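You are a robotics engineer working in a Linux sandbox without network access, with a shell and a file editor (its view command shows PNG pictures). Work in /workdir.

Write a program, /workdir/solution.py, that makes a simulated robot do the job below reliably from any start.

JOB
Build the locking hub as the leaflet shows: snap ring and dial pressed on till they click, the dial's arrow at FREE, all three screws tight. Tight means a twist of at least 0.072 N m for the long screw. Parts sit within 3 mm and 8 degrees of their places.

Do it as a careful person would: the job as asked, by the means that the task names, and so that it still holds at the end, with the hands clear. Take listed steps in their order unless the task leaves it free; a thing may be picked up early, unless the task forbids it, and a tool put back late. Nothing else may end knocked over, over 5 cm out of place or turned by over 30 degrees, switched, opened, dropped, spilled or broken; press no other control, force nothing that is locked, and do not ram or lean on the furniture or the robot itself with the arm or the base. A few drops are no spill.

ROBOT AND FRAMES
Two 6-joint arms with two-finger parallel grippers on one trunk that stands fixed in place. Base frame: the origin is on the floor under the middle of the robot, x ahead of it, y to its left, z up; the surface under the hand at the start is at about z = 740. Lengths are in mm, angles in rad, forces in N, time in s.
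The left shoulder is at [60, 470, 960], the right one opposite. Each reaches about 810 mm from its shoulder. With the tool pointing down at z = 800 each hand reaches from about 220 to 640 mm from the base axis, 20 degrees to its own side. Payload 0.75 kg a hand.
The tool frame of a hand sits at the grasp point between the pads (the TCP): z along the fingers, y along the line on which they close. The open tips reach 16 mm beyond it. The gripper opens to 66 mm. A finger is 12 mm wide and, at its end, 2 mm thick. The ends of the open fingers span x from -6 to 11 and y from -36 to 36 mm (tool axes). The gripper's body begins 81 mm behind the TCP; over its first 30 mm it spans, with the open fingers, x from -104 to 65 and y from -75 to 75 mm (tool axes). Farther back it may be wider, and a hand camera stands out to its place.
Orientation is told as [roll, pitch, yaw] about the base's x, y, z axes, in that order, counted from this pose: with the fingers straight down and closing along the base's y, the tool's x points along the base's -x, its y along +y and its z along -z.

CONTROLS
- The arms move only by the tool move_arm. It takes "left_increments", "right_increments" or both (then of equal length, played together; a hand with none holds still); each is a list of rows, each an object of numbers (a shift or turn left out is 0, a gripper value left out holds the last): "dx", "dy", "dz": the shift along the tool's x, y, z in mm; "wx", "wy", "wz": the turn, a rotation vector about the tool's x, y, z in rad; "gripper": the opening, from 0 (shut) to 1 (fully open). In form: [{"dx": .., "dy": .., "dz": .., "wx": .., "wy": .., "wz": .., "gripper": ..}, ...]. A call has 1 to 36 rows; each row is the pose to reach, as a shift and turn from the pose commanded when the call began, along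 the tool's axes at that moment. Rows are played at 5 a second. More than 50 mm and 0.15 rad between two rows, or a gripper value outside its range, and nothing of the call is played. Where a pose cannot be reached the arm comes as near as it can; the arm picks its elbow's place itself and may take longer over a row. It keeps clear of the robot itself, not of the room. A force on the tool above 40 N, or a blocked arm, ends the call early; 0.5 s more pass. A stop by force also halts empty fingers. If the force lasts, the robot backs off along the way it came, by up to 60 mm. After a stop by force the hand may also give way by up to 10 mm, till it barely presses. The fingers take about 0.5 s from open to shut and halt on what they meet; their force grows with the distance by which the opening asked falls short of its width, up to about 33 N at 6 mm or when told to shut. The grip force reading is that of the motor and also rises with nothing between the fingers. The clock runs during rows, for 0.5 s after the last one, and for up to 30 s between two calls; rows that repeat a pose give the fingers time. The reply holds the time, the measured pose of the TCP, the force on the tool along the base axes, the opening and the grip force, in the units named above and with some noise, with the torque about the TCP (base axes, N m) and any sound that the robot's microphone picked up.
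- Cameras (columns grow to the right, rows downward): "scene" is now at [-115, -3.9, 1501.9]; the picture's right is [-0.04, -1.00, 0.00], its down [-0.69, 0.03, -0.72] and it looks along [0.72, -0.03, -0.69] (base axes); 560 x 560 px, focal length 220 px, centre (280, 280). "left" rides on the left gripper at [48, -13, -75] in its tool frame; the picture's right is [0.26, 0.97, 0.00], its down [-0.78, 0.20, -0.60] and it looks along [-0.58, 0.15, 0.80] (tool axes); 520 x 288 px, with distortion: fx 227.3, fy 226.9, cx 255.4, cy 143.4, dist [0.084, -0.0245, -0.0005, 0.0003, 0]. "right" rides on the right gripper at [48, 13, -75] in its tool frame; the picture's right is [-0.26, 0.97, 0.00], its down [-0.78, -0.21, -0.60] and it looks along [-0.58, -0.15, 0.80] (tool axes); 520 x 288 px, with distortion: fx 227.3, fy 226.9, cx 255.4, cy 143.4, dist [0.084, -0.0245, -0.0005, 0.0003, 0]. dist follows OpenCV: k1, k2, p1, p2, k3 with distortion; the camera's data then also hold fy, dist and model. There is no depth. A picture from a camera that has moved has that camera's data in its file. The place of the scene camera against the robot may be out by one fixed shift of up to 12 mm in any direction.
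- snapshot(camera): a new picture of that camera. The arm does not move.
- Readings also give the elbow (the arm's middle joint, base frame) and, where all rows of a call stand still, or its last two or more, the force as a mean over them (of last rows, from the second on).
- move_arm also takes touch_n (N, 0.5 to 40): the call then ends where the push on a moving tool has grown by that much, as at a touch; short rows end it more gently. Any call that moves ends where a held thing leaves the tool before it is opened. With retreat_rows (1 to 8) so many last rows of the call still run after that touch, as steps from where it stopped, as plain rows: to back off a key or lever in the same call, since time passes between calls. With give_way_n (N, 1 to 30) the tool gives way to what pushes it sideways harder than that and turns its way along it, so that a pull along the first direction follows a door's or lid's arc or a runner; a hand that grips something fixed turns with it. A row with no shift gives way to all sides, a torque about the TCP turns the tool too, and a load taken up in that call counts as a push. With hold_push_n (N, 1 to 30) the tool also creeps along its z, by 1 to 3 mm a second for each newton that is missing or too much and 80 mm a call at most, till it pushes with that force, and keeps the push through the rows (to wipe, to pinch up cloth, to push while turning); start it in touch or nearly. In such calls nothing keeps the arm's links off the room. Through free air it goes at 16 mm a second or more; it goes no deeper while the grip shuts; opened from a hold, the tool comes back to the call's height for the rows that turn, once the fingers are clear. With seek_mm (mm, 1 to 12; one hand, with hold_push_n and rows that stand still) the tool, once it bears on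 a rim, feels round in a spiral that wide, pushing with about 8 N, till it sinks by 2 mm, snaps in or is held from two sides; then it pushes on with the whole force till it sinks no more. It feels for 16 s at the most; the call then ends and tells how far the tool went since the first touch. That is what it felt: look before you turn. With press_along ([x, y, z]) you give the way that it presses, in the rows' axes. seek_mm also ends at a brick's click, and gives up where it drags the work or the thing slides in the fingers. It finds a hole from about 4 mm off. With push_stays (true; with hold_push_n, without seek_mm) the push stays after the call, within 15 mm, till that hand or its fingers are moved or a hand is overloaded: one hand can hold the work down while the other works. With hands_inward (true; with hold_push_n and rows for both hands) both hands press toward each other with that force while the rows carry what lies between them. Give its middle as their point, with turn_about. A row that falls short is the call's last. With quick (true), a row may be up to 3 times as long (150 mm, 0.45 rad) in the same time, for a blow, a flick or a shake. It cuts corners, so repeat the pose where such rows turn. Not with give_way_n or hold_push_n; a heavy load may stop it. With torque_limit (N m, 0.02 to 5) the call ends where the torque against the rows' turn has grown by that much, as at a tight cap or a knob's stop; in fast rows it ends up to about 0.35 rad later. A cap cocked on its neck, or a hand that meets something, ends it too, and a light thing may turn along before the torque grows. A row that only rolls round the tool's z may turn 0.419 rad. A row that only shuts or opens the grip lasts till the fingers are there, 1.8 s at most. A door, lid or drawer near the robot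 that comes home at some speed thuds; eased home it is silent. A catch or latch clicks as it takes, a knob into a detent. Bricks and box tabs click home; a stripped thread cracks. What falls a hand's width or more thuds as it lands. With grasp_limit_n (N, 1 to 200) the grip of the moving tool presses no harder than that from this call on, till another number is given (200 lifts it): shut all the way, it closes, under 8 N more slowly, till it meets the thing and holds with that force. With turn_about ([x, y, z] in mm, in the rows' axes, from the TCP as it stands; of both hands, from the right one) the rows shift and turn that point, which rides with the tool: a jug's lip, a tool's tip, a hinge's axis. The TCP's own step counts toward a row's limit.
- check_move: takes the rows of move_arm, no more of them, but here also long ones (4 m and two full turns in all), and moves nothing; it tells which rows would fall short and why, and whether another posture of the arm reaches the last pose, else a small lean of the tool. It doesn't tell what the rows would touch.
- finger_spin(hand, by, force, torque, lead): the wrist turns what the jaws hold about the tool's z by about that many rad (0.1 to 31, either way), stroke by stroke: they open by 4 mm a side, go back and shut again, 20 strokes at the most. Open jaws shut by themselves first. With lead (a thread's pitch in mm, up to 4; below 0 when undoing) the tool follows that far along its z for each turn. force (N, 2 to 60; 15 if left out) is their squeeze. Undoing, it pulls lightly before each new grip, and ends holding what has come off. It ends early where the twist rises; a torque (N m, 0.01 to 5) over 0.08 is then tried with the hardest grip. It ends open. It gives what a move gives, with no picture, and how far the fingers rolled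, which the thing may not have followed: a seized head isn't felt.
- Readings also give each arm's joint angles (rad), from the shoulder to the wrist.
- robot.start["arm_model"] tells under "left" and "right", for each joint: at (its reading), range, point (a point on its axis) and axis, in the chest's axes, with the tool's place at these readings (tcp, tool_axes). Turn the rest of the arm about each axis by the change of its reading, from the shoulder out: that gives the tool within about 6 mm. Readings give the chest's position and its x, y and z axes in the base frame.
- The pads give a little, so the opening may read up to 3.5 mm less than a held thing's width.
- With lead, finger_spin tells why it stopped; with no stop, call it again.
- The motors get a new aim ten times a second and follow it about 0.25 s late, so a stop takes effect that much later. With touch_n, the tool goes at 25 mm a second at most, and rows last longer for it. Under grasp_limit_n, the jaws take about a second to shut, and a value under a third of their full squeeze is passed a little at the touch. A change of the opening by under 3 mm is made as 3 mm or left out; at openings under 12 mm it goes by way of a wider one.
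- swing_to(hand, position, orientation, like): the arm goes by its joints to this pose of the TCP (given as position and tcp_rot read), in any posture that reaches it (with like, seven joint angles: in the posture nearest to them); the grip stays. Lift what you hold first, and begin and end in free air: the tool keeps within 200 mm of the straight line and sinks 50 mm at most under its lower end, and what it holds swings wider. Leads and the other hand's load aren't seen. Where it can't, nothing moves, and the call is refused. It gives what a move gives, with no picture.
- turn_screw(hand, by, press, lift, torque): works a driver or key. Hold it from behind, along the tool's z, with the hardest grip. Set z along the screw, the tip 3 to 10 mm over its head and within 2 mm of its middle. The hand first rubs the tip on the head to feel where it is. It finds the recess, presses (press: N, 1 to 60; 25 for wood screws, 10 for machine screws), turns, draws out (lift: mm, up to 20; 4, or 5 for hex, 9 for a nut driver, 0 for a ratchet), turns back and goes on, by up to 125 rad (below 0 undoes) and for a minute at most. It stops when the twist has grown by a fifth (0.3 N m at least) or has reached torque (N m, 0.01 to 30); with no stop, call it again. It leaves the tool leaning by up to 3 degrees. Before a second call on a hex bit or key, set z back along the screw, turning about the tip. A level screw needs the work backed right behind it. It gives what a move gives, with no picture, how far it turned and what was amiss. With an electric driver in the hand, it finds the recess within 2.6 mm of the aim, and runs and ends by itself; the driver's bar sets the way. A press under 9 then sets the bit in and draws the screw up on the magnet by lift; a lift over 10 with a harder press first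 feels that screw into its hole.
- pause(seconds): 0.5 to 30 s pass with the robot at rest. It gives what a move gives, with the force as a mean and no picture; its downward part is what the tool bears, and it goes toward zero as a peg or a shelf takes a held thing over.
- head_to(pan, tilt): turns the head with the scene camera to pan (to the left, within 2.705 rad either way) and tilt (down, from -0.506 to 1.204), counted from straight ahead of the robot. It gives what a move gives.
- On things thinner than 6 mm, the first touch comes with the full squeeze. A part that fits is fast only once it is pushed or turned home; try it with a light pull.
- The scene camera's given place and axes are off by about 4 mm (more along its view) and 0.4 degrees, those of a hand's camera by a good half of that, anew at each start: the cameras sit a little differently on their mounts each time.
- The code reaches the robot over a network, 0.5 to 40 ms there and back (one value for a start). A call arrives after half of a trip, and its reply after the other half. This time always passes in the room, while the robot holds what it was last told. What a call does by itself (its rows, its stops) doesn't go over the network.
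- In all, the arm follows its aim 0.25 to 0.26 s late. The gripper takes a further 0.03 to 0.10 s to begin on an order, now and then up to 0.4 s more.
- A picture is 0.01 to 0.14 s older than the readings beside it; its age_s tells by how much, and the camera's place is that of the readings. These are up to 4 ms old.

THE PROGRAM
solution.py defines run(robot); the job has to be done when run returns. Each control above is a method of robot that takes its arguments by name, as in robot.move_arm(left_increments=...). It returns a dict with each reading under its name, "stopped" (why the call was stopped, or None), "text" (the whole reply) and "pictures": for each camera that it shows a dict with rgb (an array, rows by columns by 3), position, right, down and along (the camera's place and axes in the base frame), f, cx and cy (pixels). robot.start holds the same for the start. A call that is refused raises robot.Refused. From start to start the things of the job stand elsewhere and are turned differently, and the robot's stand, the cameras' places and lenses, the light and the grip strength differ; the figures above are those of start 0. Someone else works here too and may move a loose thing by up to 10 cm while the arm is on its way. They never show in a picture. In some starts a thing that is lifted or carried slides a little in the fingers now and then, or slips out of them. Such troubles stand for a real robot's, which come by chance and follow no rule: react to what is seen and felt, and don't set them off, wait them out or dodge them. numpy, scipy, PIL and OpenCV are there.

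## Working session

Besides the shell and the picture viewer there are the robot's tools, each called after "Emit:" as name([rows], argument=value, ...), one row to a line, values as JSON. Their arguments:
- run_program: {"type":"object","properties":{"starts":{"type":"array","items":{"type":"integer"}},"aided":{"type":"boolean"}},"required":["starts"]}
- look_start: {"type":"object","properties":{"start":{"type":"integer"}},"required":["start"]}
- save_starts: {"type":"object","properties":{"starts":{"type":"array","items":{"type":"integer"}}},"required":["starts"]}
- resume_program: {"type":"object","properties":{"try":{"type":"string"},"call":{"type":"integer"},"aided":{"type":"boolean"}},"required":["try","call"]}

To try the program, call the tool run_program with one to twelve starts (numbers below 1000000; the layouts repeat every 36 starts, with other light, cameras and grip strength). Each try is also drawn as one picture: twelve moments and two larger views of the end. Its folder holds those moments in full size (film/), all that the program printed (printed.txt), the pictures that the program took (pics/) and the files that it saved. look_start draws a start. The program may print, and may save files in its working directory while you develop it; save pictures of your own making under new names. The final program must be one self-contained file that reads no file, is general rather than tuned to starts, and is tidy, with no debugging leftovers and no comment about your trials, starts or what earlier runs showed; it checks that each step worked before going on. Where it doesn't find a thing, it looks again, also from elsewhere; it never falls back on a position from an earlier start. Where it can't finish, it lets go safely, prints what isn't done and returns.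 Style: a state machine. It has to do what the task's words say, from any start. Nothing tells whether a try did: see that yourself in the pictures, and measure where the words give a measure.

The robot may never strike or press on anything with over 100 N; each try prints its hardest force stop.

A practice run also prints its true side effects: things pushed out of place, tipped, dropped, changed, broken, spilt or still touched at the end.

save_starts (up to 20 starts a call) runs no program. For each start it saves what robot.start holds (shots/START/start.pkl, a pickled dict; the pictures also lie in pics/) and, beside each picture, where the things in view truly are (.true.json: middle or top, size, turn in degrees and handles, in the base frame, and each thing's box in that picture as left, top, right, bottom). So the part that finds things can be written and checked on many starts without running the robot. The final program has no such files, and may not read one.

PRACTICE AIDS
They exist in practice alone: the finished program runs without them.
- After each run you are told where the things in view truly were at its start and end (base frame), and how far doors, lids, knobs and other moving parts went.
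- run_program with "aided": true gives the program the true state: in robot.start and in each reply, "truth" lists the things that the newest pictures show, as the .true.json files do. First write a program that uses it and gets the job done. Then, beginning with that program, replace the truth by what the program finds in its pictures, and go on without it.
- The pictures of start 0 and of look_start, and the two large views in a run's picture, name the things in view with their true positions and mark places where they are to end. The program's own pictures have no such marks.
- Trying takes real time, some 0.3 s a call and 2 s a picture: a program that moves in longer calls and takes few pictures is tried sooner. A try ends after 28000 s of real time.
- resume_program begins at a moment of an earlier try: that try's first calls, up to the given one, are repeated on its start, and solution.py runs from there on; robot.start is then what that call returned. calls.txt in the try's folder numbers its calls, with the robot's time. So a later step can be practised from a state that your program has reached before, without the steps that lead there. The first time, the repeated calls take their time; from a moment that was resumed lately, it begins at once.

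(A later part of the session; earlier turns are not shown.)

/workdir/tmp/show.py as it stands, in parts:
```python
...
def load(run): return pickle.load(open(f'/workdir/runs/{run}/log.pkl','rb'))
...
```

```bash
cd /workdir && cat src/h_work.py src/k_job.py
```

```text
# ---------------------------------------------------------------- the bench

OFFSET_DOUBT = np.array([0.03, 0.015, 0.02, 0.035, 0.04, 0.035, 8.0, 8.0, 5.0])
SIGHTING_DOUBT = [0.25, 0.25, 0.3, 0.003, 0.003, 0.002]
SEEN = 0.55


class Hold:
    """A part in a hand, with its pose in the tool's frame."""

    def __init__(self, part, pose, width):
        self.part, self.pose, self.width = part, pose, width


class Move:
    """How a part is taken next, and where to: to a spot on the table, or, with none, to the hub at some turn."""

    def __init__(self, worth, arm, grip, turn, spot=None, dragged=False):
        self.worth, self.arm, self.grip, self.turn, self.spot, self.dragged = worth, arm, grip, turn, spot, dragged


class Bench:
    """What is known of the bench and of the arms' errors, and the ways that the hands can take over it."""

    def __init__(self, robot):
        left, right = self.arms = [Arm(robot, "left"), Arm(robot, "right")]
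        left.partner, right.partner = right, left
        self.parts, self.fitted = list_parts(), []
        self.base, self.fixtures, self.sightings = Thing(BASE, None), [], []
        self.holder = None

    # -- room

    def outline(self, part, shrink=0.0):
        hull = part.hull(part.pose)
        middle = hull.mean(0)
        return block(pose(middle), hull[:, 2].max() - shrink, np.hypot(*(hull - middle)[:, :2].T).max() - shrink)

    def surroundings(self, without=None):
        """All that the hands have to keep clear of, but for the hub."""
        loose = [part for part in self.parts if part is not without and part.pose is not None and part not in self.fitted]
        return [block(pose([500, 0, 0]), TABLE, half=(900, 900)), *self.fixtures, *map(self.outline, loose)]

    def hub(self, shrink=0.0):
        """The hub as far as it is built."""
        if self.base.pose is None:
            return []
        T = self.base.pose
        return [block(T, FLANGE - 18, half=(59, 71)), block(T, FLANGE - shrink, 48), block(T, FLANGE + 33 - shrink, 9),
                *[self.outline(part, shrink) for part in self.fitted]]

    def blocks(self, without=None):
        return self.surroundings(without) + self.hub()

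    def travel(self, arm, T, opening=None):
        """Takes a hand to a pose, over everything on the way."""
        points, blocks = hand_points(max(arm.width, opening or 0)), self.blocks(arm.held and arm.held.part)
        if arm.held:
            points = np.vstack([points, np.c_[arm.held.part.hull(arm.held.pose), np.full(24, 2.0)]])
        wanted, routes = min(22.0, clearance(np.array([arm.tool, T]), points, blocks).min() + 5.0), []
        for level in (0, *range(810, 1021, 30)):
            up, over = arm.raised(arm.tool, level), arm.raised(T, level)
            across = arm.joint_path(arm.joints(up), arm.joints(over))
            room = clearance(np.array([arm.true_pose(q) for q in across]), points, blocks).min()
            routes.append((min(room, 22.0 if level else wanted), -level, up, over))
            if room >= 22.0:
                break
        _, _, up, over = max(routes, key=lambda route: route[:2])
        near = arm.raised(T, T[2, 3] + 20.0) if wanted < 22.0 or arm.held else T
        over = near if near[2, 3] > over[2, 3] else over
        way = arm.line_path(arm.tool, up, 25.0) + arm.joint_path(arm.joints(up), arm.joints(over))
        if arm.follow(way + arm.line_path(over, near, 20.0), opening) or near is not T and arm.line(T, 8.0):
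            raise Trouble("the hand was stopped on its way")

    def park(self, arm):
        self.travel(arm, pose([300, -400 * arm.sign, 980], tool_axes(0.2 * arm.sign, 0)))

    def use(self, arm):
        """Clears the other hand out of this one's way."""
        other = arm.partner
        if other.tool[1, 3] * -other.sign < 370 or other.tool[2, 3] < 940:
            self.park(other)

    # -- the hub, and the arms' errors

    def landmarks(self):
        """What the hub is known by in a picture, and the rest of it."""
        marks = [part for part in self.fitted if part.shape in (BODY, CLUTCH, CAM, COVER)]
        return [self.base, *marks], [part for part in self.fitted if part not in marks]

    def locate(self, arm, picture, q, span, sigmas, hiding=()):
        """Finds the hub in a picture taken with joints q, and takes that into the estimate of the arms' errors."""
        marks, rest = self.landmarks()
        doubts = {picture: doubt(sigmas, picture, self.base.pose)}
        found = peaks(BASE, picture, [self.base.pose], span, 4, self.fitted)
        starts = [self.base.pose @ inv(T) @ picture.pose for T in found]
        fit = max((Fit(marks, [picture], doubts, (8, 5, 3, 2), {picture: start}, hiding=[*rest, *hiding])
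                   for start in starts), key=Fit.score)
        say('  hub', arm.side, 'pic', picture.index, 'score %.2f' % fit.score(), untwist(inv(self.base.pose) @ picture.pose @ inv(fit.poses[picture]) @ self.base.pose) * DEG)
        note(fit)
        if fit.score() < SEEN:
            return None
        picture.pose = fit.poses[picture]
        covariance = 0.3 * fit.covariance(picture) + doubt(SIGHTING_DOUBT, picture, self.base.pose)
        self.sightings.append((arm, q, inv(picture.pose) @ self.base.pose, np.linalg.inv(np.linalg.cholesky(covariance))))
        return picture.pose

    def calibrate(self, base_doubt=1e-3):
        """Finds the arms' errors, and the base's place if that is in doubt, from all sightings of the hub."""
        base = np.r_[self.base.pose[:2, 3], yaw_of(self.base.pose)]
        scale, believed = np.r_[OFFSET_DOUBT, OFFSET_DOUBT, base_doubt * np.array([1, 1, 0.01])], np.r_[np.zeros(18), base]

        def misses(x):
            self.base.pose = pose([x[18], x[19], FLANGE], rot_z(x[20]))
            for arm, offsets in zip(self.arms, (x[:9], x[9:18])):
                arm.offsets, arm.trim = offsets, np.eye(4)
            world = inv(self.base.pose)
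            return np.concatenate([(x - believed) / scale] + [weight @ untwist(seen @ world @ arm.true_pose(q) @ arm.mount)
                                                              for arm, q, seen, weight in self.sightings])

        start = np.r_[self.arms[0].offsets, self.arms[1].offsets, base]
        left = misses(least_squares(misses, start, x_scale=scale, loss="soft_l1", f_scale=2.0, max_nfev=12).x)
        say('  calibrated', len(self.sightings), 'rms %.2f' % np.sqrt((left[21:] ** 2).mean()), *[arm.offsets * np.r_[[100] * 6, 1, 1, 1] for arm in self.arms], self.base.pose[:2, 3])
        for arm in self.arms:
            arm.set_trim(np.eye(4))

    # -- plans

    def spots(self, part, dragged):
        """Free places on the table that a part can be carried or dragged to: the roomiest near a few handy points."""
        grid, blocks = self.bare, self.blocks(part)[1:]
        room = np.minimum(gaps(grid, blocks).min(1), self.margin - 15.0) - part.radius
        wishes = self.base.pose[:3, 3] * [1, 0, 1] + [[-150, y, 0] for y in (0, 90, -90, 220, -220, 380, -380)]
        if dragged:
            way = part.pose[:3, 3] + np.linspace(0, 1, 16)[:, None, None] * (grid - part.pose[:3, 3])
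            rooms = gaps(way, blocks).min(2) - part.radius
            room = np.where(rooms.min(0) > np.minimum(rooms[0] - 1.0, 8.0), room, 0.0)
            wishes = [part.pose[:3, 3] + polar(r, a) for r in (80, 160) for a in np.radians([95, 135, 180, 225, 265])]
        merits = [np.minimum(room, 45) - 0.3 * np.linalg.norm(grid - wish, axis=1) - 1e6 * (room < 14) for wish in wishes]
        return [pose(grid[k]) for k in sorted({int(merit.argmax()) for merit in merits}) if room[k] >= 14]

    def route(self, part):
        """The first move of the best way to bring a part home: at once, or set down once or twice on the way."""
        (grips, worth, lifts), n = all_grips(part), len(HEADINGS)
        outside, hub = self.surroundings(part), self.hub(1.5)

        def table(T, lift, opening):
            return np.array([ease(arm, T @ grips, lift, hand_points(opening), outside, hub) for arm in self.arms])

        def turned(E):
            return np.array([np.roll(E, -k, 1) for k in range(n)])

        def both(A, B, allowed=lifts):
            return np.where((np.minimum(A, B) >= 0) & allowed, np.minimum(A, B) + 0.15 * np.maximum(A, B) + worth, -9)

        def best(value, step=1, spot=None, dragged=False):
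            k, side, heading, j = np.unravel_index(value.argmax(), value.shape)
            return Move(value.max(), self.arms[side], grips[heading, j], HEADINGS[k * step], spot, dragged)

        here, step = table(part.pose, self.lift(part) + 5, part.opening), max(1, round(part.period / HEADINGS[1]))
        homes = turned(table(self.goal(part, part.free), part.entry - part.free + 25, part.span + 4))[::step]
        moves = [best(both(here, homes), step)]
        if moves[0].worth < 1.5:
            slides = not lifts.all() and part.pose[2, 3] < TABLE + 4
            spots = [(spot, dragged) for dragged in (False, True)[:1 + slides] for spot in self.spots(part, dragged)]
            tables = [turned(table(spot, 30, part.opening)) for spot, _ in spots]
            last = [both(E, homes.max(0)).max((1, 2, 3)) for E in tables]
            slight = (abs(wrap(HEADINGS - yaw_of(part.pose))) < 0.6)[:, None, None, None]
            for (spot, dragged), E, end in zip(spots, tables, last):
                first = both(here, E, slight if dragged else lifts)
                further = [(E, end), max(zip(tables, last), key=lambda pair: pair[1].max())]
                later = np.array([max(np.minimum(both(A, B).max((1, 2, 3)), e).max() for B, e in further) for A in E])
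                for cost, onward in ((0.35, end[:, None, None, None]), (0.7, later[:, None, None, None])):
                    moves.append(best(np.minimum(first, onward) + 0.1 * (first + onward - 4) - cost, 1, spot, dragged))
        return max(moves, key=lambda move: move.worth)

    def lift(self, part):
        """How far a part must rise to be clear of what it stands in or on."""
        blocks = np.array(self.blocks(part))
        under = gaps(np.r_[part.pose[:2, 3], TABLE - 1], blocks) < 0
        return max(20.0, blocks[under, 6].max() + 8.0 - part.pose[2, 3])

    def goal(self, part, height, turn=0.0):
        """The pose of a part that is lined up with its mate, at a height over the flange."""
        mate = next((other for other in self.fitted if other.shape is part.mate), self.base)
        frame = self.base.pose if mate is self.base else mate.pose @ inv(mate.home)
        place = apply(frame, [*part.home[:2, 3], part.entry])
        return pose([place[0], place[1], FLANGE + height], rot_z(yaw_of(self.base.pose) + turn))

    def post(self, arm, target):
        """Where the other hand can best watch this one at work on a point."""
        eye, points, blocks = arm.partner, hand_points(OPENING)[::2, :3], self.blocks(arm.held and arm.held.part)
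        hand = apply(arm.tool, points)
        hand, spindle, posts = np.vstack([hand, hand + UP * 50, hand - UP * 25]), [self.hub()[2]], []
        for distance in (200, 225, 250):
            for turn, lean, T in viewpoints(eye, (target + self.base.pose[:3, 3]) / 2, distance, blocks):
                room = np.linalg.norm(apply(T, points)[:, None] - hand, axis=2).min()
                ray = unit(apply(T, eye.mount[:3, 3]) - target)
                crosswise = abs(unit(ray[:2]) @ arm.tool[:2, 1])
                hidden = gaps(target + ray * np.arange(15, 60, 5)[:, None], spindle).min() < 8 < norm((target - self.base.pose[:3, 3])[:2])
                posts.append((min(room, 62) / 10 + 2 * crosswise - 2 * hidden - 2 * abs(lean - 0.45) - 0.4 * abs(turn) - distance / 80, T, (room, turn, lean, distance)))
        best = max(posts, key=lambda post: post[0])
        say('  post', eye.side, np.array(best[2]))
        return best[1]


# ---------------------------------------------------------------- the job

RESTING = np.array([6.0, 6.0, 3.0, 0.012, 0.012, 0.15])
IN_HAND = np.array([2.5, 0.5, 2.5, 0.02, 0.1, 0.04])
AT_HUB = np.array([1.5, 1.5, 1.2, 0.006, 0.006, 0.006])
STILL = np.array([0.4, 0.4, 0.4, 0.002, 0.002, 0.002])
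IN_PLACE = np.array([0.8, 0.8, 0.6, 0.008, 0.008, 0.02])
FINGERTIP = np.array([7.5, 0.0, 18.0])


def keep_turn(part, T, like):
    """Of the poses in which a part looks just as at T, the one that is turned most like another."""
    turn = yaw_of(inv(T) @ like)
    return T @ pose(R=rot_z(turn - wrap(turn, part.period) if part.period else turn))


class Job(Bench):
    """The state machine. Each state is a method that returns the next one."""

    def __init__(self, robot):
        super().__init__(robot)
        self.part, self.move, self.clicked = None, None, False

    # -- looking

    def stands(self, part):
        """What hides the lower end of a part that stands in something."""
        return [self.holder] if part.shape is SCREW and self.holder else []

    def in_hand(self, arm, pictures, things=(), doubts=(), hiding=()):
        """Fits the held part, with whatever else is given; the first picture is from the holding hand."""
        part, grip = arm.held.part, arm.tool @ pose(PINCH)
        part.pose = arm.tool @ arm.held.pose
        doubts = {**dict(doubts), part: doubt(IN_HAND, part, grip) + doubt([0, 0, 0, 0, 0, 0.05])}
        slides = [(0, 0, 0), (0, 0, 0.12), (0, 0, -0.12), (0, 0, 0.24), (0, 0, -0.24), (-1.5, 3, 0), (1.5, -3, 0)]
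        fits = [Fit([*things, part], pictures, doubts, starts={part: grip @ twist([x, 0, z, 0, a, 0]) @ inv(grip) @ part.pose},
                    riding={part: pictures[0]}, hiding=hiding) for x, z, a in slides]
        fit = max(fits, key=lambda fit: fit.score(part) + fit.score())
        held = keep_turn(part, arm.mount @ fit.between(pictures[0], part), arm.held.pose)
        say('  hand pics', [p.index for p in pictures], 'part', np.array([fit.score(part, p) for p in pictures]), 'hub', np.array([[fit.score(t, p) for p in pictures] for t in things]).ravel(), 'w', arm.width, 'slid', np.round(untwist(inv(arm.held.pose) @ held) * DEG, 1))
        note(fit)
        arm.held.pose, part.pose = held, None
        return fit

    def stereo(self, arm):
        """Pictures of the hub from both hands, what it is known by, the doubts about all these, and the rest of it."""
        pictures, (marks, rest) = [arm.look(), arm.partner.look(arm)], self.landmarks()
        doubts = {mark: doubt(IN_PLACE) for mark in marks if mark.shape in (CAM, COVER)}
        doubts.update({picture: doubt(sigmas, picture, self.base.pose) for picture, sigmas in zip(pictures, (AT_HUB, STILL))})
        return pictures, marks, doubts, rest

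    def adopt(self, arm, fit, pictures, marks):
        """Takes over what a fit tells of the cameras' places and of the parts on the hub."""
        for hand, picture in zip((arm, arm.partner), pictures):
            hand.set_trim(fit.poses[picture] @ inv(picture.pose) @ hand.trim)
        for mark in marks:
            if fit.score(mark, pictures[0]) > SEEN:
                mark.pose = fit.poses[mark]

    def watch(self, arm, target):
        """Brings the other hand to where it sees this one at work, and lets it find the hub."""
        eye = arm.partner
        self.travel(eye, self.post(arm, target), OPENING)
        held = [Thing(arm.held.part.shape, arm.tool @ arm.held.pose)] if arm.held else []
        camera = self.locate(eye, eye.look(arm), eye.q, 14, [6, 6, 6, 0.03, 0.03, 0.03], held)
        if camera is None:
            raise Trouble("the hub is not seen from the side")
        self.calibrate()
        eye.set_trim(camera @ inv(eye.tool @ eye.mount))

    def sight(self, arm):
        """Measures the held part against the hub, and tells how far it is from its way in."""
        pictures, marks, doubts, rest = self.stereo(arm)
        fit = self.in_hand(arm, pictures, marks, doubts, rest)
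        self.adopt(arm, fit, pictures, marks)
        off = untwist(inv(self.goal(self.part, 0, self.move.turn)) @ arm.tool @ arm.held.pose)
        say('    off', np.round(off * DEG, 1), 'cams', *[np.round(untwist(inv(self.base.pose) @ fit.poses[p] @ inv(p.pose) @ self.base.pose) * DEG, 1) for p in pictures], truth_of(self, self.part, arm.tool @ arm.held.pose))
        return off

    # -- states

    def choose(self):
        self.part = next((part for part in self.parts if part not in self.fitted), None)
        self.clicked = False
        mark_point(self, 'c%d' % len(self.fitted))
        return self.plan if self.part else self.finish

    def plan(self):
        self.move = self.route(self.part)
        say('PLAN', self.part.name, self.move.arm.side, 'worth %.2f' % self.move.worth, 'lean %.2f' % np.arccos(-self.move.grip[2, 2]), 'heading', round(np.degrees(yaw_of(self.move.grip @ pose(R=TOOL_DOWN)))), 'turn', round(np.degrees(self.move.turn)), None if self.move.spot is None else self.move.spot[:2, 3], self.move.dragged)
        if self.move.worth < -1:
            raise Trouble("no hand can take the " + self.part.name)
        return self.pick

    def pick(self):
        """Looks at the part from beside and from just over it, takes it and lifts it."""
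        part, arm, grip = self.part, self.move.arm, self.move.grip
        self.use(arm)
        T, top, blocks = part.pose @ grip, apply(part.pose, [0, 0, 0.8 * part.height]), self.blocks()
        views = [watch_pose(arm, T[:3, :3] @ rot_y(nod), top + side * T[:3, 1], 135 + part.radius, blocks)
                 for nod in (0, 0.3) for side in (50, -50)]
        self.travel(arm, max(views, key=lambda view: 10 * min(arm.slack(view), 2) - view[2, 3]
                             + 200 * in_view(arm, view, apply(part.pose, [0, 0, 0.4 * part.height]), self.blocks(part))), OPENING)
        first = arm.look()
        score, found = spot(part.shape, [first], [part.pose], 20, RESTING, hiding=self.stands(part))
        say('  first pic', first.index, 'score %.2f' % score, np.round(untwist(inv(part.pose) @ keep_turn(part, found, part.pose)) * DEG, 1), truth_of(self, part, found))
        note_pose(first, part.shape, found)
        if score < SEEN:
            raise Trouble("the %s is not where it was" % part.name)
        part.pose = keep_turn(part, found, part.pose)
        self.travel(arm, shifted(part.pose @ grip, UP * (part.height - part.low + 16)))
        second = arm.look()
        fit = Fit([part], [first, second], {part: doubt(RESTING * [0.5, 0.5, 1, 1, 1, 0.6]), first: doubt(STILL, first, part.pose)},
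                  (6, 4, 2), hiding=self.stands(part))
        say('  second pic', second.index, 'score', np.array([fit.score(first), fit.score(second)]), np.round(untwist(inv(part.pose) @ fit.poses[part]) * DEG, 1), fit.poses[part][:3, 3])
        note(fit)
        part.pose = keep_turn(part, fit.poses[part], part.pose)
        T = part.pose @ grip
        arm.grip(part.opening, 1)
        way = arm.approach(T, PINCH, 0.8 if part.shape is COVER else 1.2, 8.0, 18.0)
        arm.follow([way(height) for height in (6, 4, 2, 0)], free=part.shape is not COVER)
        if part.shape is COVER:
            arm.press(shifted(T, UP * (arm.miss(T, PINCH)[2] - 1.0)), PINCH, -UP * 8.0, rows=2)
        say('  miss', arm.miss(T, PINCH))
        arm.grip(0, grasp_limit_n=part.squeeze)
        if part.shape is COVER:
            arm.relax()
        say('  width', arm.width, 'force', arm.reply[arm.side + '_finger_force'])
        if abs(arm.width - part.span + 1.0) > 3.5 + 10 * (part.shape is DRIVER) or part.shape is COVER and arm.width < 39.6 and not self.move.dragged:
            raise Trouble("the fingers missed the " + part.name)
        held, pinch = inv(arm.tool) @ part.pose, [0, 0, part.low + 2]
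        held[1, 3] += apply(inv(grip), pinch)[1] - apply(held, pinch)[1]
        lift, arm.held, part.pose = self.lift(part), Hold(part, held, arm.width), None
        if self.move.dragged:
            return self.drag
        arm.rise(lift)
        self.in_hand(arm, [arm.look()])
        return self.insert if self.move.spot is None else self.set_down

    def let_go(self, arm):
        """Opens the fingers round the held part, and takes the hand off it."""
        part = arm.held.part
        arm.relax()
        part.pose, arm.held = arm.tool @ arm.held.pose, None
        arm.grip(min(arm.width + 6, OPENING), 3)
        arm.rise(part.height - part.low + 14)

    def drag(self):
        """Draws the part over the table to where it can be lifted."""
        arm, part = self.move.arm, self.part
        T = self.move.spot @ pose(R=rot_z(self.move.turn)) @ inv(arm.held.pose)
        arm.line(shifted(T, UP * (arm.tool[2, 3] - 1.0 - T[2, 3])), 8.0, free=False)
        self.let_go(arm)
        part.pose = pose([*part.pose[:2, 3], TABLE], rot_z(yaw_of(part.pose)))
        return self.plan

    def set_down(self):
        """Stands the part on the table, to be taken anew."""
        arm, part = self.move.arm, self.part
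        place = self.move.spot @ pose(R=rot_z(self.move.turn))
        self.travel(arm, shifted(place, UP * 18) @ inv(arm.held.pose))
        self.in_hand(arm, [arm.look()])
        arm.sink(place @ inv(arm.held.pose), arm.held.pose[:3, 3], -8.0, 3.0)
        self.let_go(arm)
        part.pose = pose([*part.pose[:2, 3], TABLE], rot_z(yaw_of(part.pose)))
        return self.plan

    def insert(self):
        """Lines the held part up with its mate, enters it and lowers it."""
        arm, part, turn = self.move.arm, self.part, self.move.turn
        mark_point(self, 'h%d' % len(self.fitted))

        def tool_at(height):
            return arm.leant(self.goal(part, height, turn) @ inv(arm.held.pose), arm.held.pose[:3, 3])

        self.travel(arm, tool_at(part.entry + 13))
        self.watch(arm, self.goal(part, part.entry)[:3, 3])
        self.sight(arm)
        for _ in range(7):
            tip = arm.held.pose[:3, 3]
            way = arm.approach(tool_at(part.entry), tip, 0.55)
            depth = min(4.5, part.entry - part.free)
            arm.follow([way(height) for height in np.linspace(3, -depth - 0.5, 5)[1:]], free=False)
            say('    stroke', arm.miss(tool_at(part.entry), tip) @ rot_z(arm.azimuth(arm.tool[:3, 3])))
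            arm.sink(tool_at(part.entry), tip, 1.5 - depth, 3.0)
            off = self.sight(arm)
            if off[2] < part.entry - depth + 2.7 and norm(off[:2]) < {SPRING: 4.0, COVER: 1.0}.get(part.shape, 1.7) and norm(off[3:5]) < (0.25 if part.shape is COVER else 0.12):
                break
        else:
            raise Trouble("the %s does not go in" % part.name)
        if part.free < part.entry:
            arm.sink(tool_at(0), arm.held.pose[:3, 3], part.free, part.push)
        mark_point(self, 'i%d' % len(self.fitted))
        self.let_go(arm)
        return self.inspect

    def inspect(self):
        """Measures how the part sits on the hub, and decides what it still needs."""
        arm, part = self.move.arm, self.part
        home = self.goal(part, part.seat, self.move.turn)
        top = apply(home, [0, 0, part.height])
        self.travel(arm, watch_pose(arm, arm.tool[:3, :3], top, 140 + part.radius, self.blocks()), OPENING)
        pictures, marks, doubts, rest = self.stereo(arm)
        part.pose = home
        doubts[part] = doubt([2, 2, 12, 0.1, 0.1, 0.1])
        fits = [Fit([*marks, part], pictures, doubts, starts={part: shifted(home, UP * z)}, hiding=rest)
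                for z in np.arange(0, part.entry - part.seat + 3, 3.0)[:9]]
        fit = max(fits, key=lambda fit: fit.score(part) + fit.score())
        note(fit)
        self.adopt(arm, fit, pictures, marks)
        part.pose = keep_turn(part, fit.poses[part], home)
        off = untwist(inv(home) @ part.pose)
        say('  inspect pics', [p.index for p in pictures], 'part', np.array([fit.score(part, p) for p in pictures]), 'hub', np.array([[fit.score(t, p) for p in pictures] for t in marks]).ravel(), 'off', np.round(off * DEG, 1), truth_of(self, part, part.pose))
        mark_point(self, 'n%d' % len(self.fitted))
        return self.judge(off)

    def judge(self, off):
        part = self.part
        if part.shape is SCREW:
            return self.tighten
        if part.shape in (SNAP_RING, DIAL) and not self.clicked or off[2] > 1.5 and part.shape is PIN and not self.clicked:
            return self.press
        if part.shape not in (CAM, COVER):
            part.pose = self.goal(part, part.seat, self.move.turn)
        self.fitted.append(part)
        return self.choose

    def press(self):
        """Presses the part home with the fingertips."""
        arm, part = self.move.arm, self.part
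        R = arm.tool[:3, :3]
        T = pose(apply(part.pose, [0, 0, part.height]) - R @ FINGERTIP, R)
        self.travel(arm, shifted(T, UP * 16), 20.0 if part.shape is SNAP_RING else 0.0)
        way = arm.approach(T, FINGERTIP, 0.6)
        arm.follow([way(height) for height in (1.5, 0, -1.5)], free=False)
        for force in np.linspace(8, part.force, 6):
            stopped = arm.press(shifted(T, UP * (arm.miss(T, FINGERTIP)[2] - 1.0)), FINGERTIP, -UP * force, rows=2)
            say('    poke %.0f' % force, arm.miss(T, FINGERTIP) @ rot_z(arm.azimuth(T[:3, 3])), 'F', np.round(arm.force @ rot_z(arm.azimuth(T[:3, 3]))), extra(arm.reply)[:80])
            if "snap" in arm.reply["text"] or "click" in arm.reply["text"] or stopped:
                break
        self.clicked = True
        arm.relax()
        arm.rise(20)
        return self.inspect

    def tighten(self):
        return None

    def finish(self):
        for arm in self.arms:
            self.park(arm)
        return None
```

```bash
cd /workdir && sed -n 210,250p src/d_fit.py; echo ------; cat tmp/dev.py; echo -----; cat b.sh d.sh; cat tmp/x14.py
```

```text
    def covariance(self, node):
        return np.linalg.inv(self.information)[self.slots[node], self.slots[node]]

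    def score(self, *nodes):
        """The share of the edges in view that were found in their places: of all, of a thing, or in a picture."""
        matches = [match for pair, match in self.matches.items() if all(node in pair for node in nodes)]
        return sum(match.merit for match in matches) / max(sum(match.seen for match in matches), 20)


def agreement(shape, picture, T, shifts, hiding=()):
    """How well the outline of a shape at pose T lies on the picture's edges, for each of some shifts."""
    edges = edges_in_view(shape, T, picture.pose[:3, 3], [(other.shape, other.pose) for other in hiding])
    if not len(edges):
        return np.zeros(len(shifts))
    edges = edges[::1 + len(edges) * len(shifts) // 150000]
    across = project_edges(picture, inv(picture.pose) @ T, edges)[2]
    uv = picture.project(apply(T, edges[:, :3])[:, None] + shifts)
    slope = sum(sample(picture.slopes[k], uv) * across[:, k, None, None] for k in (0, 1))
    clear = picture.clear(uv)
    return (np.clip(edge_strength(slope, edges) / 4, -0.3, 1) * clear).sum(0) / np.maximum(clear.sum(0), len(edges) / 2)


def peaks(shape, picture, guesses, span, count, hiding=()):
    """The likeliest poses of a shape among those that lie within `span` mm beside some guesses."""
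    step = max(norm(guesses[0][:3, 3] - picture.pose[:3, 3]) / 150.0, span / 40.0)
    ticks = np.arange(-int(span / step), int(span / step) + 1) * step
    shifts, found = np.array([[x, y, 0.0] for x in ticks for y in ticks]), []
    for guess in guesses:
        value = agreement(shape, picture, guess, shifts, hiding).reshape(len(ticks), -1)
        found += [(value.flat[k], shifted(guess, shifts[k]))
                  for k in np.flatnonzero(value == ndimage.maximum_filter(value, 5))]
    return [T for _, T in sorted(found, key=lambda peak: -peak[0])[:count]]


def best_turns(shape, pictures, T, period, count=2):
    """The likeliest turns of a shape about its own axis."""
    turns = [T @ pose(R=rot_z(a)) for a in np.arange(0, period, 0.06)]
    merit = [sum(agreement(shape, picture, S, np.zeros((1, 3)))[0] for picture in pictures) for S in turns]
    best = np.flatnonzero(merit == ndimage.maximum_filter1d(merit, 5, mode="wrap"))
    return [turns[k] for k in sorted(best, key=lambda k: -merit[k])[:count]]

------


import pickle as _pk, time as _time, os, copy
np.set_printoptions(precision=2, suppress=True, linewidth=220)
DEG = np.array([1, 1, 1, 57.3, 57.3, 57.3])
class Rec:
    """dev wrapper: counts calls, keeps replies"""
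    def __init__(s, robot, n=0):
        s._r = robot; s.n = n; s.start = robot.start; s.Refused = robot.Refused; s.truth = robot.start.get('truth') or []; s.t = 0; s.last = None
        global REC; REC = s
    def __getattr__(s, name):
        if name.startswith('_'): raise AttributeError(name)
        f = getattr(s._r, name)
        def call(**kw):
            r = f(**kw); s.n += 1; s.last = r; s.t = r.get('t', s.t)
            if r.get('truth'): s.truth = r['truth']
            if r.get('stopped'): say('  [%d] STOPPED: %s' % (s.n, r['stopped'][:150]))
            elif name != 'snapshot' and extra(r).strip(): say('  [%d] TEXT: %s' % (s.n, extra(r)[:160]))
            return r
        return call
def extra(r):
    skip = ('t:', 'left_', 'right_', 'chest', 'head pan', 'right joints', 'left joints', 'stops so far')
    return ' | '.join(l for l in r['text'].split('\n') if not l.startswith(skip))
_out = open('dbg.txt', 'w'); _t0 = _time.time()
def say(*a):
    print(*a, file=_out); _out.flush()
PICS = []
_look = Arm.look
def look(self, *others):
    p = _look(self, *others); r = REC.last
    p.index = len(PICS); PICS.append(0)
    with open('pics.pkl', 'ab') as f:
        _pk.dump(dict(side=self.side, pic=r['pictures'][self.side], place=p.pose.copy(), tool=self.tool.copy(), q=self.q.copy(), width=self.width,
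                      truth=r.get('truth'), call=REC.n, mount=self.mount.copy(), blocked=np.packbits(p.blocked)), f)
    return p
Arm.look = look
def shape_name(sh): return next((k for k, v in globals().items() if v is sh), None)
def note(fit):
    with open('fits2.pkl', 'ab') as f:
        for p in fit.poses:
            if isinstance(p, Picture):
                shown = {t for (q, t) in fit.matches if q is p}
                _pk.dump((p.index, fit.poses[p], [(shape_name(t.shape), T, t in shown) for t, T in fit.poses.items() if not isinstance(t, Picture)]), f)
def note_pose(p, shape, T):
    with open('fits2.pkl', 'ab') as f: _pk.dump((p.index, p.pose, [(shape_name(shape), T, True)]), f)
_follow = Arm.follow
def follow(self, path, opening=None, free=True, **o):
    q0 = self.q.copy(); r = _follow(self, path, opening, free, **o)
    with open('moves.pkl', 'ab') as f:
        _pk.dump(dict(side=self.side, q0=q0, goal=path[-1], q=self.q.copy(), way=self.way.copy(), n=len(path), free=free, stop=r, force=self.force, call=REC.n,
                      err=self.tool[:3, 3] - self.true_pose(path[-1])[:3, 3], cmd=self.command.copy()), f)
    return r
Arm.follow = follow
BASES = {0:(497,-68),1:(440,142),2:(447,82),3:(497,-22),4:(497,-15),5:(490,-22),6:(555,37),7:(482,132),8:(444,35),9:(552,35),10:(502,87),11:(500,82),12:(447,-65),13:(505,-72)}
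TRUTHS = _pk.load(open('/workdir/tmp/truths.pkl', 'rb'))
def tpose(t):
    return pose([*t['centre'][:2], t['foot_top_z'][0]], rot_z(np.radians(t['yaw']) + np.pi / 2))
def truth_of(w, part, T):
    ts = sorted([t for t in REC.truth if t['name'] == part.name], key=lambda t: norm(np.array(t['centre'][:2]) - T[:2, 3]))[:1]
    return ' '.join('TRUE %d %d z%d..%d yaw %d tilt %d' % (*t['centre'][:2], *t['foot_top_z'], t['yaw'] + 90, t['tilt']) for t in ts)
def note_truth(w, truth):
    seen = {}
    for t in truth:
        n = t['name']
        if n in ('gear board', 'long screw holder', 'screwdriver holder', 'stubby screwdriver'): w.fx[n] = t
        else: seen.setdefault(n, []).append(t)
    for n, ts in seen.items():
        for t in ts:
            ps = [p for p in w.parts if p.name == n]
            if any(p.pose is not None and norm(p.pose[:2, 3] - t['centre'][:2]) < 20 for p in ps): continue
            for p in ps:
                if p.pose is None: p.pose = tpose(t); break
    F = []
    for n, t in w.fx.items():
        T = pose(t['centre'], rot_z(np.radians(t['yaw'])))
        if n == 'gear board': F += [block(T, 752, half=(100, 75))]
        elif n == 'long screw holder':
            F += [block(T, 792, half=(70, 15)), block(T, 750, half=(70, 30))]
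            w.holder = Thing(Shape(tubes=[tube(17, 0, 52, centre=(x, 0)) for x in range(-56, 57, 8)]), pose([*t['centre'][:2], TABLE], T[:3, :3]))
        elif n == 'screwdriver holder': F += [block(T, 780, half=(25, 25))]
        else: F += [block(T, t['foot_top_z'][1], 22)]
    w.fixtures = F
class _P(_pk.Pickler):
    def persistent_id(s, o):
        if isinstance(o, Rec): return ('rec',)
        if isinstance(o, Shape) and shape_name(o): return ('g', shape_name(o))
        if isinstance(o, type) and globals().get(o.__name__) is o and o.__module__ == Job.__module__: return ('g', o.__name__)
class _U(_pk.Unpickler):
    def persistent_load(s, i): return REC if i[0] == 'rec' else globals()[i[1]]
def mark_point(w, tag):
    with open('ck_%s.pkl' % tag, 'wb') as f: _P(f).dump((REC.n, w))
    say('== %s call %d t %.0f real %.0f' % (tag, REC.n, REC.t, _time.time() - _t0))
def restore(robot, path):
    Rec(robot); n, w = _U(open(path, 'rb')).load(); REC.n = n
    w.arms[0].partner, w.arms[1].partner = w.arms[::-1]
    for p, q in zip(w.parts, list_parts() if len(w.parts) == 14 else []): p.__dict__.update({k: v for k, v in q.__dict__.items() if k != 'pose'})
    return w
def drive(w, state, stop=None):
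    while state and not (stop and stop(w, state)):
        try: state = state()
        except Trouble as t:
            say('TROUBLE', t); w.troubles = getattr(w, 'troubles', 0) + 1
            if w.troubles > 4: raise
            arm = w.move.arm
            if arm.held and 'left the tool' not in (arm.reply['stopped'] or ''): raise
            arm.held = None; arm.grip(min(66, max(arm.width + 6, w.part.opening))); arm.rise(30); w.park(arm); w.park(arm.partner); REC.snapshot(camera='scene')
            ts = [t for t in REC.truth if t['name'] == w.part.name]
            if len(ts) == 1: say(ts[0]); w.part.pose = tpose(ts[0])
            state = w.plan
def which_layout(robot):
    import glob, json
    me = {t['name']: t['centre'][:2] for t in robot.start['truth']}
    def miss(n):
        o = {t['name']: t['centre'][:2] for t in TRUTHS[n]}
        return np.median([norm(np.array(me[k]) - o[k]) for k in me if k in o])
    return min(TRUTHS, key=miss)
def aided_start(robot, layout=None):
    layout = which_layout(robot) if layout is None else layout; say('layout', layout)
    robot = Rec(robot); w = Job(robot); w.fx = {}
    for arm in w.arms: sc, arm.mount = fit_mount(robot.start['pictures'][arm.side], arm.sign, arm.width); say('mount', round(sc, 2))
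    note_truth(w, robot.start['truth'])
    w.base.pose = pose([*BASES[layout], FLANGE])
    for arm in w.arms:
        w.use(arm)
        for k, (turn, lean, distance) in enumerate([(0.0, 0.0, 215), (0.0, 0.6, 150), (-0.8, 0.3, 150), (0.8, 0.3, 150), (0.0, 0.6, 240)]):
            views = viewpoints(arm, w.base.pose[:3, 3], distance, w.blocks())
            w.travel(arm, min(views, key=lambda v: abs(v[0] - turn) + 2 * abs(v[1] - lean))[2], OPENING)
            w.locate(arm, arm.look(), arm.q, 14 if k else 45, [6, 6, 6, .04, .04, .04] if k else [15, 15, 15, .08, .08, .1]); note_truth(w, robot.truth)
            w.calibrate()
    w.park(w.arms[1]); robot.snapshot(camera='scene'); note_truth(w, robot.truth); note_truth(w, [t for t in TRUTHS[layout] if t['name'] not in {u['name'] for u in robot.truth} or t['name'] in ('dowel pin', 'long screw')])
    bx = w.base.pose[0, 3]
    w.bare = np.array([[x, y, TABLE] for x in np.arange(bx - 200, bx + 150, 15) for y in range(-450, 451, 15)]); w.margin = w.bare[:, 0] - (bx - 240)
    return w
-----
#!/bin/bash
# dev build: ./b.sh tmp/xN.py
cd /workdir; cat src/*.py tmp/dev.py "$@" > solution.py; python3 -m py_compile solution.py && echo built
#!/bin/bash
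# last run's debug output
cd /workdir; cut -c1-${2:-250} $(ls -d runs/* | tail -${1:-1} | head -1)/dbg.txt
CORNER=np.array([8.3,0,18.2])
def swing(w,arm,centre):
    blocks=w.surroundings()+[w.outline(p,1.0) for p in w.fitted if p is not w.part and p.shape is SCREW]
    best=None
    for lean in (0.0,0.2,0.35,0.48,0.6,0.72):
        hs=arm.azimuth(centre)+np.arange(-2.4,2.41,0.08)
        Ts=np.array([pose(centre-tool_axes(h,lean)@CORNER,tool_axes(h,lean)) for h in hs])
        ok=(arm.slack(Ts)>4)&(clearance(Ts,hand_points(16),blocks)>0)
        lab,n=ndimage.label(ok)
        for k in range(1,n+1):
            i=np.flatnonzero(lab==k)[:30]; v=min(len(i),24)-8*lean
            if best is None or v>best[0]: best=(v,lean,hs[i][::-1],Ts[i][::-1])
    say('swing lean',best[1],'span',np.degrees(np.ptp(best[2])))
    return best[3]
def strue(w,c):
    t=min([t for t in REC.truth if t['name']=='long screw'],key=lambda t:norm(np.array(t['centre'][:2])-c[:2]))
    return 'z%s yaw %s tilt %s xy %s'%(t['foot_top_z'],t['yaw'],t['tilt'],t['centre'][:2])
def tighten(self):
    arm,part=self.move.arm,self.part
    mark_point(self,'t')
    centre=np.r_[apply(part.pose,[0,0,62])[:2],FLANGE+54.5]
    Ts=swing(self,arm,centre)[::2] if 0 else swing(self,arm,centre)
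    Q=[arm.joints(T) for T in Ts]; Q=Q[::1]
    self.travel(arm,shifted(Ts[0],UP*25),17)
    way=arm.approach(Ts[0],CORNER,1.0,4.0); arm.follow([way(2),way(0)])
    for k in range(34):
        m0=arm.miss(Ts[0],CORNER)@rot_z(arm.azimuth(centre))
        arm.grip(0,1,grasp_limit_n=200); wd=arm.width
        arm.follow(Q[1:],free=False); tq=np.array(arm.reply[arm.side+'_ft_torque']); F=arm.force; w2=arm.width
        m1=arm.miss(Ts[-1],CORNER)@rot_z(arm.azimuth(centre))
        arm.grip(17,1)
        arm.follow(Q[::-1][1:]); arm.look()
        say(k,'m0',np.round(m0,1),'w',wd,w2,'m1',np.round(m1,1),'F',np.round(F),'tq',tq,strue(self,centre))
    arm.rise(25)
    return None
Job.tighten=tighten
def run(robot):
    short=which_layout(robot) in (2,4)
    w=aided_start(robot)
    if short:
        w.all=w.parts; w.fixtures+=[w.outline(p) for p in w.parts if p.pose is not None and p.shape not in (PIN,BODY,COVER,SCREW)]
        w.parts=[p for p in w.parts if p.shape in (PIN,BODY,COVER,SCREW)]
    drive(w,w.choose)
```

```bash
cd /workdir && cat tmp/x16.py; echo ------; cat tmp/x19.py; echo -----; cat tmp/fv.py; echo; echo ----; cat tmp/env.py; echo ----; cat tmp/off.py; nproc; free -g
```

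```text
def strue(c):
    ts=[t for t in REC.truth if t['name']=='long screw']
    if not ts: return 'none'
    t=min(ts,key=lambda t:norm(np.array(t['centre'][:2])-c[:2]))
    return 'z%s yaw %s tilt %s xy %s'%(t['foot_top_z'],t['yaw'],t['tilt'],t['centre'][:2])
def swing(w,arm,part,T0):
    blocks=w.surroundings(part); best=None
    for lean in (0.0,0.2,0.35,0.48,0.6,0.72):
        hs=arm.azimuth(T0[:3,3])+np.arange(-2.4,2.41,0.08)
        Ts=np.array([T0@grip_pose(part,h,lean) for h in hs])
        ok=(arm.slack(Ts)>4)&(clearance(Ts,hand_points(16),blocks)>0)
        lab,n=ndimage.label(ok)
        for k in range(1,n+1):
            i=np.flatnonzero(lab==k)[:30]; v=min(len(i),24)-8*lean
            if best is None or v>best[0]: best=(v,lean,hs[i][::-1],Ts[i][::-1])
    say('swing lean',best[1],'span',np.degrees(np.ptp(best[2])))
    return best[3],best[1]
def let_go(self,arm):
    part=arm.held.part
    if part.shape is not SCREW or self.move.spot is not None: return _let_go(self,arm)
    S=arm.tool@arm.held.pose; c=self.goal(part,0)[:3,3]
    arm.look(); say('entered',strue(c),S[:3,3]-c)
    T=arm.tool.copy(); head=apply(S,[0,0,62]); pt=apply(inv(T),head)
    arm.press(shifted(T,-UP),pt,-UP*4,rows=2); arm.look(); say('pressed',strue(c))
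    path=[]
    for a in np.arange(0.08,1.5,0.08):
        U=pose(head)@pose(R=rot_z(-a))@pose(-head)@shifted(T,-UP*1.5)
        if arm.slack(U)<-3: break
        path.append(arm.joints(U))
    if path: arm.follow(path,free=False)
    arm.look(); say('turned',len(path)*4.6,strue(c))
    arm.held=None; arm.grip(17,3); arm.look(); say('open',strue(c))
    arm.rise(25); arm.look(); say('risen',strue(c))
    mark_point(self,'t')
    part.low=60.5; T0=pose([c[0],c[1],FLANGE-6])
    Ts,lean=swing(self,arm,part,T0); Q=[arm.joints(T) for T in Ts]; pt=apply(inv(Ts[0]),T0[:3,3]+UP*62)
    self.travel(arm,shifted(Ts[0],UP*25),17)
    way=arm.approach(Ts[0],pt,1.0,4.0); arm.follow([way(2),way(0)])
    for k in range(30):
        m0=arm.miss(Ts[0],pt)@rot_z(arm.azimuth(c))
        arm.grip(0,1,grasp_limit_n=200); wd=arm.width
        arm.follow(Q[1:],free=False); tq=np.array(arm.reply[arm.side+'_ft_torque']); F=arm.force; w2=arm.width
        m1=arm.miss(Ts[-1],pt)@rot_z(arm.azimuth(c))
        arm.grip(17,1)
        arm.follow(Q[::-1][1:]); arm.look()
        say(k,'m0',np.round(m0,1),'w',wd,w2,'m1',np.round(m1,1),'F',np.round(F),'tq',tq,strue(c))
    arm.rise(25); mark_point(self,'u')
    raise SystemExit
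_let_go=Job.let_go; Job.let_go=let_go
def run(robot):
    w=aided_start(robot)
    screws=[p for p in w.parts if p.shape is SCREW]; s=screws[0]
    near=min(screws,key=lambda p:norm(p.pose[:2,3]-[250,0])); s.pose,near.pose=near.pose,s.pose
    w.fixtures+=[w.outline(p) for p in w.parts if p.pose is not None and p is not s]
    s.entry,s.free,s.mate=0,-2,BASE; w.parts=[s]
    try: drive(w,w.choose)
    except SystemExit: pass
------
def strue(c):
    ts=[t for t in REC.truth if t['name']=='long screw']
    if not ts: return 'none'
    t=min(ts,key=lambda t:norm(np.array(t['centre'][:2])-c[:2]))
    return 'z%s yaw %s tilt %s xy %s'%(t['foot_top_z'],t['yaw'],t['tilt'],t['centre'][:2])
def swing(w,arm,part,T0):
    blocks=w.surroundings(part); best=None
    for lean in (0.0,0.2,0.35,0.48,0.6,0.72):
        hs=arm.azimuth(T0[:3,3])+np.arange(-2.4,2.41,0.08)
        Ts=np.array([T0@grip_pose(part,h,lean) for h in hs])
        ok=(arm.slack(Ts)>4)&(clearance(Ts,hand_points(16),blocks)>0)
        lab,n=ndimage.label(ok)
        for k in range(1,n+1):
            i=np.flatnonzero(lab==k)[:30]; v=min(len(i),24)-8*lean
            if best is None or v>best[0]: best=(v,lean,hs[i][::-1],Ts[i][::-1])
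    say('swing lean',best[1],'span',np.degrees(np.ptp(best[2])))
    return best[3],best[1]

G=np.radians(45)
def dtrue():
    ts=[t for t in REC.truth if 'stubby' in t['name']]
    return 'drv z%s yaw %s tilt %s h %s'%(ts[0]['foot_top_z'],ts[0]['yaw'],ts[0]['tilt'],ts[0]['handles']) if ts else ''
def let_go(self,arm):
    c=self.goal(self.part,0)[:3,3]; tip=arm.held.pose[:3,3]; part=self.part
    def at(turn,z): return self.goal(part,z,turn)@inv(arm.held.pose)
    eye=arm.partner; eye.line(shifted(eye.tool,-100*eye.tool[:3,2]),20)
    turn=self.move.turn; z=58+arm.miss(at(turn,58),tip)[2]
    for k in range(12):
        st=arm.press(at(turn,z-1),tip,-UP*8,rows=3,torque_limit=0.2 if k<14 else 0.5) if k else arm.press(at(turn,z-1),tip,-UP*8,rows=2)
        m=arm.miss(at(turn,58),tip); z=58+m[2]; tq=arm.reply[arm.side+'_ft_torque']
        arm.partner.look(arm); t1=strue(c); t2=dtrue()
        say(k,'turn %.0f'%np.degrees(turn),'lag %.1f'%np.degrees(wrap(yaw_of(arm.tool@arm.held.pose)-turn)),'m',np.round(m,1),'F',np.round(arm.force),'tq',tq,'w',arm.width,t1,t2,'STOP' if st else '')
        turn-=0.07
        if tq[2]>0.3: break
    arm.relax(); arm.rise(20); self.sight(arm); say(strue(c)); self.travel(arm,pose([350,-400,950],arm.tool[:3,:3]))
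    for lean in (0,0.3):
        eye.travel=None; vs=viewpoints(eye,c+UP*58,135,self.blocks(self.part),leans=(0,.15,.3,.45,.6)); self.travel(eye,min(vs,key=lambda v:abs(v[1]-lean)+.1*abs(v[0]))[2]); eye.look()
    raise SystemExit
Job.let_go=let_go
def run(robot):
    self=restore(robot,'/workdir/runs/042_start12/ck_u.pkl'); drive_it(self)
def drive_it(self):
    t=self.fx['stubby screwdriver']; h=t['handles'][0]
    self.fixtures=[f for f in self.fixtures if not (f[6]>830 and norm(f[:2]-h[:2])<20)]
    d=self.part=Part('stubby screwdriver',DRIVER,18,95,32.2,68,58,56,55,period=np.pi/2,place=SCREW_PLACES[0],push=6.0); d.pose=pose([h[0]+4,h[1],743],rot_z(.1)); self.parts.append(d)
    arm=self.arms[1]; self.clicked=False
    self.stands=lambda part:[Thing(Shape(tubes=[tube(24,0,41)]),pose([h[0]+4,h[1],741]))]
    self.lift=lambda part:45.0
    self.move=Move(2,arm,grip_pose(d,G,0.66),0.6)
    global mark_point
    mark_point=lambda *a:None
    try: drive(self,self.pick)
    except SystemExit: pass
-----
# view fits of a run: fv.py run idx,... [crop] [-n] [cols]
exec(open('/workdir/tmp/env.py').read())
run=rundir(sys.argv[1]); P=stream(run+'/pics.pkl'); F=stream(run+'/fits2.pkl') if glob.glob(run+'/fits2.pkl') else []
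idx=[int(x) for x in sys.argv[2].split(',')]
crop=int(sys.argv[3]) if len(sys.argv)>3 else 200; ims=[]; cols=4 if len(idx)>6 or len(idx)==4 else 3
def pic(e):
    p=Picture(e['pic'],e['place']); p.blocked=np.unpackbits(e['blocked'])[:p.blocked.size].reshape(p.blocked.shape); return p
for i in idx:
    p=pic(P[i]); fs=[f for f in F if f[0]==i]
    if fs:
        _,place,ts=fs[-1]; ts=[t for t in ts if t[0]]; shown=[(globals()[n],T) for n,T,s in ts if s] or [(globals()[ts[0][0]],ts[0][1])]
        c=apply(shown[-1][1],[0,0,50 if shown[-1][0] is SCREW else 8])
        ims.append(overlay(p,shown,crop,1320//cols,c,i,'-n' not in sys.argv,place,[(globals()[n],T) for n,T,s in ts if not s]))
    else: ims.append(overlay(p,[],crop,1320//cols,apply(P[i]['tool'],[0,0,25]),i))
grid(ims,cols)

----
import sys,glob,time; sys.path.insert(0,'/workdir/tmp')
from show import *
for f in sorted(glob.glob('/workdir/src/*.py')): exec(compile(open(f).read(),f,'exec'))
np.set_printoptions(precision=2,suppress=True,linewidth=190)
DEG=np.array([1,1,1,57.3,57.3,57.3])
_c={}
def stream(path):
    if path in _c: return _c[path]
    out=[]
    with open(path,'rb') as f:
        while True:
            try: out.append(pickle.load(f))
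            except EOFError: _c[path]=out; return out
def last_run(k=-1): return sorted(glob.glob('/workdir/runs/*'))[k]
def rundir(n):
    if n=='-': return last_run()
    return sorted(glob.glob('/workdir/runs/%03d_*'%int(n)))[0] if str(n).isdigit() else '/workdir/runs/'+n
def mk(e,block=True,other=None):
    p=Picture(e['pic'],e['place'])
    for x in [e]*block+[other]*(other is not None):
        for H in FINGER_HULLS:
            for V in on_fingers(H,x['width']): p.cover(apply(x['tool'],V))
    return p
def overlay(p,things,crop=150,k=440,centre=None,label=None,dots=True,place=None,hiding=(),flip=True):
    """things: [(shape, pose)]"""
    z=k/crop; keep=p.pose
    if place is not None: p.pose=place
    im=cv2.resize((255*(p.rgb/255)**.7).astype('u1'),None,fx=z,fy=z,interpolation=cv2.INTER_CUBIC)
    ts=[Thing(*t) for t in things]
    if dots and ts:
        f=Fit(ts,[p],{},(),hiding=[Thing(*t) for t in hiding])
        for t in ts:
            E=f.visible(t,p,list(f.poses.keys()-{p}))
            if not len(E): continue
            T=f.between(p,t); m=Match(p,T,E,2); uv=p.pixels(apply(T,E[:,:3]))
            for (u,v),o in zip((uv+.5)*z-.5,p.clear(uv)):
                if o: cv2.circle(im,(int(round(u)),int(round(v))),1,(0,255,255),-1)
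            uv=p.pixels(apply(T,m.points))
            for (u,v),d in zip((uv+.5)*z-.5,np.linalg.norm(uv-m.targets,axis=1)):
                if d<1: cv2.circle(im,(int(round(u)),int(round(v))),1,(255,0,255),-1)
    c=(p.project(apply(things[-1][1],[0,0,8]) if centre is None else centre)*z).astype(int); p.pose=keep
    x0=int(np.clip(c[0]-k//2,0,max(0,im.shape[1]-k))); y0=int(np.clip(c[1]-k//2,0,max(0,im.shape[0]-k)))
    im=im[y0:y0+k,x0:x0+k]
    im=(im[::-1,::-1] if flip else im).copy()
    if label is not None: cv2.putText(im,str(label),(4,16),0,0.55,(255,255,0),1,cv2.LINE_AA)
    return im
def tune(score,x,step=0.3,rounds=3,between=None):
    x=np.array(x,float)
    for r in range(rounds):
        if between: between(x)
        base=score(x)
        for k in range(len(x)):
            for d in (step,-step):
                moved=False
                while True:
                    y=x.copy(); y[k]+=d; v=score(y)
                    if v>base+2e-4: x,base,moved=y,v,True
                    else: break
                if moved: break
        step*=0.6
    print('dims',x,'score %.3f'%base); return x
----
# offline access to a checkpoint: w=load_ck(run,tag)
import os,sys
exec(open('/workdir/tmp/env.py').read())
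os.makedirs('/tmp/off',exist_ok=True); os.chdir('/tmp/off')
exec(open('/workdir/tmp/dev.py').read())
def say(*a): print(*a)
def note(*a): pass
def note_pose(*a): pass
class _Fake: start={}; Refused=Exception
def load_ck(run,tag): return restore(_Fake(),rundir(run)+'/ck_%s.pkl'%tag)
def newpic(e):
    p=Picture(e['pic'],e['place'].copy()); p.blocked=np.unpackbits(e['blocked'])[:p.blocked.size].reshape(p.blocked.shape); p.index=-1; return p
2
               total        used        free      shared  buff/cache   available
Mem:               3           0           3           0           0           3
Swap:              0           0           0
```

View /workdir/start0/pics/000_scene.png

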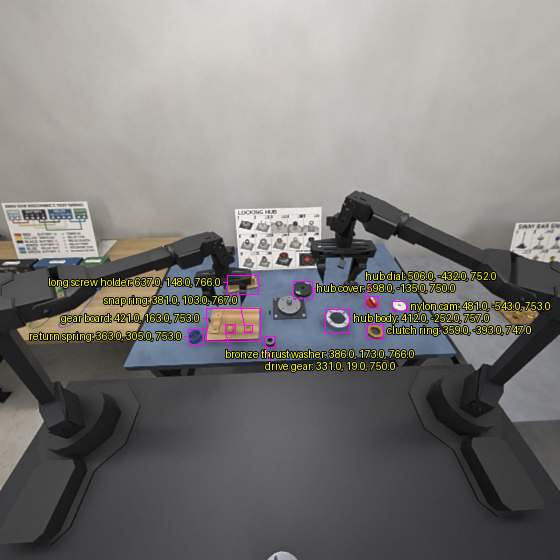

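```bash
cd /workdir && ls runs | tail -20; ls shots/0 shots/0/pics; python3 -c "
import json
for t in json.load(open('shots/0/pics/000_scene.true.json')) if True else []: print(t)
" | cut -c1-260; cat tmp/show.py; ls tmp | head -150 | tr '\n' ' '
```

```text
033_start9
034_start1
034_start3
035_start1
035_start3
036_start1
036_start4
037_start0
037_start2
037_start3
037_start4
038_start1
038_start12
038_start3
039_start1
040_start1
041_start12
042_start12
043_start12
044_start12
shots/0:
pics
start.pkl

shots/0/pics:
000_left.json
000_left.png
000_left.true.json
000_right.json
000_right.png
000_right.true.json
000_scene.json
000_scene.png
000_scene.true.json
time_s
things
import pickle,sys,cv2,numpy as np
def load(run): return pickle.load(open(f'/workdir/runs/{run}/log.pkl','rb'))
def grid(ims,cols,out='/workdir/tmp/v.png'):
    h=max(i.shape[0] for i in ims); w=max(i.shape[1] for i in ims)
    ims=[np.pad(i,((0,h-i.shape[0]),(0,w-i.shape[1]),(0,0))) for i in ims]
    while len(ims)%cols: ims.append(np.zeros_like(ims[0]))
    cv2.imwrite(out,np.vstack([np.hstack(ims[k:k+cols]) for k in range(0,len(ims),cols)])[...,::-1])
def up(im,f,label=None,gamma=1.0):
    im=cv2.resize(np.ascontiguousarray(im),None,fx=f,fy=f,interpolation=cv2.INTER_CUBIC)
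    if gamma!=1: im=(255*(im/255.)**gamma).astype('u1')
    if label is not None: cv2.putText(im,str(label),(4,16),0,0.55,(255,255,0),1,cv2.LINE_AA)
    return im
if __name__=='__main__':
    L=[e for e in load(sys.argv[1]) if e['kind']=='pic']
    tags=sys.argv[2].split(',')
    ims=[up(e['pic']['rgb'][::-1,::-1][70:288,110:410],2.1,f"{i} {e['tag']}",0.75) for i,e in enumerate(L) if e['tag'] in tags]
    grid(ims,3)
ba.py base.pkl base1.py base2.pkl base2.py d4.py db.py dev.py dims.pkl dims.py dims2.py dims3.py e1.py e2.py e3.py e4.py e5.py e6.py env.py f1.py f2.py f3.py fing.pkl fing.py fing2.py fing3.py fing4.py fr.py fv.py k2.py kin1.py lib0.py lib1.py m1.py m2.py m2x.py m3.py mont.png mont.py o1.py o2.py off.py ortho.py plot.py rect.py s2.py s3.py show.py t.py t1.py t2.py t3.py t4.py t5.py t6.py tl.py truths.pkl tune.py v.png v1.py v2.png vdraw.py vis0.py x.py x1.py x10.py x11.py x12.py x13.py x14.py x15.py x16.py x17.py x18.py x19.py x2.py x3.py x4.py x5.py x6.py x7.py x8.py x9.py 
```

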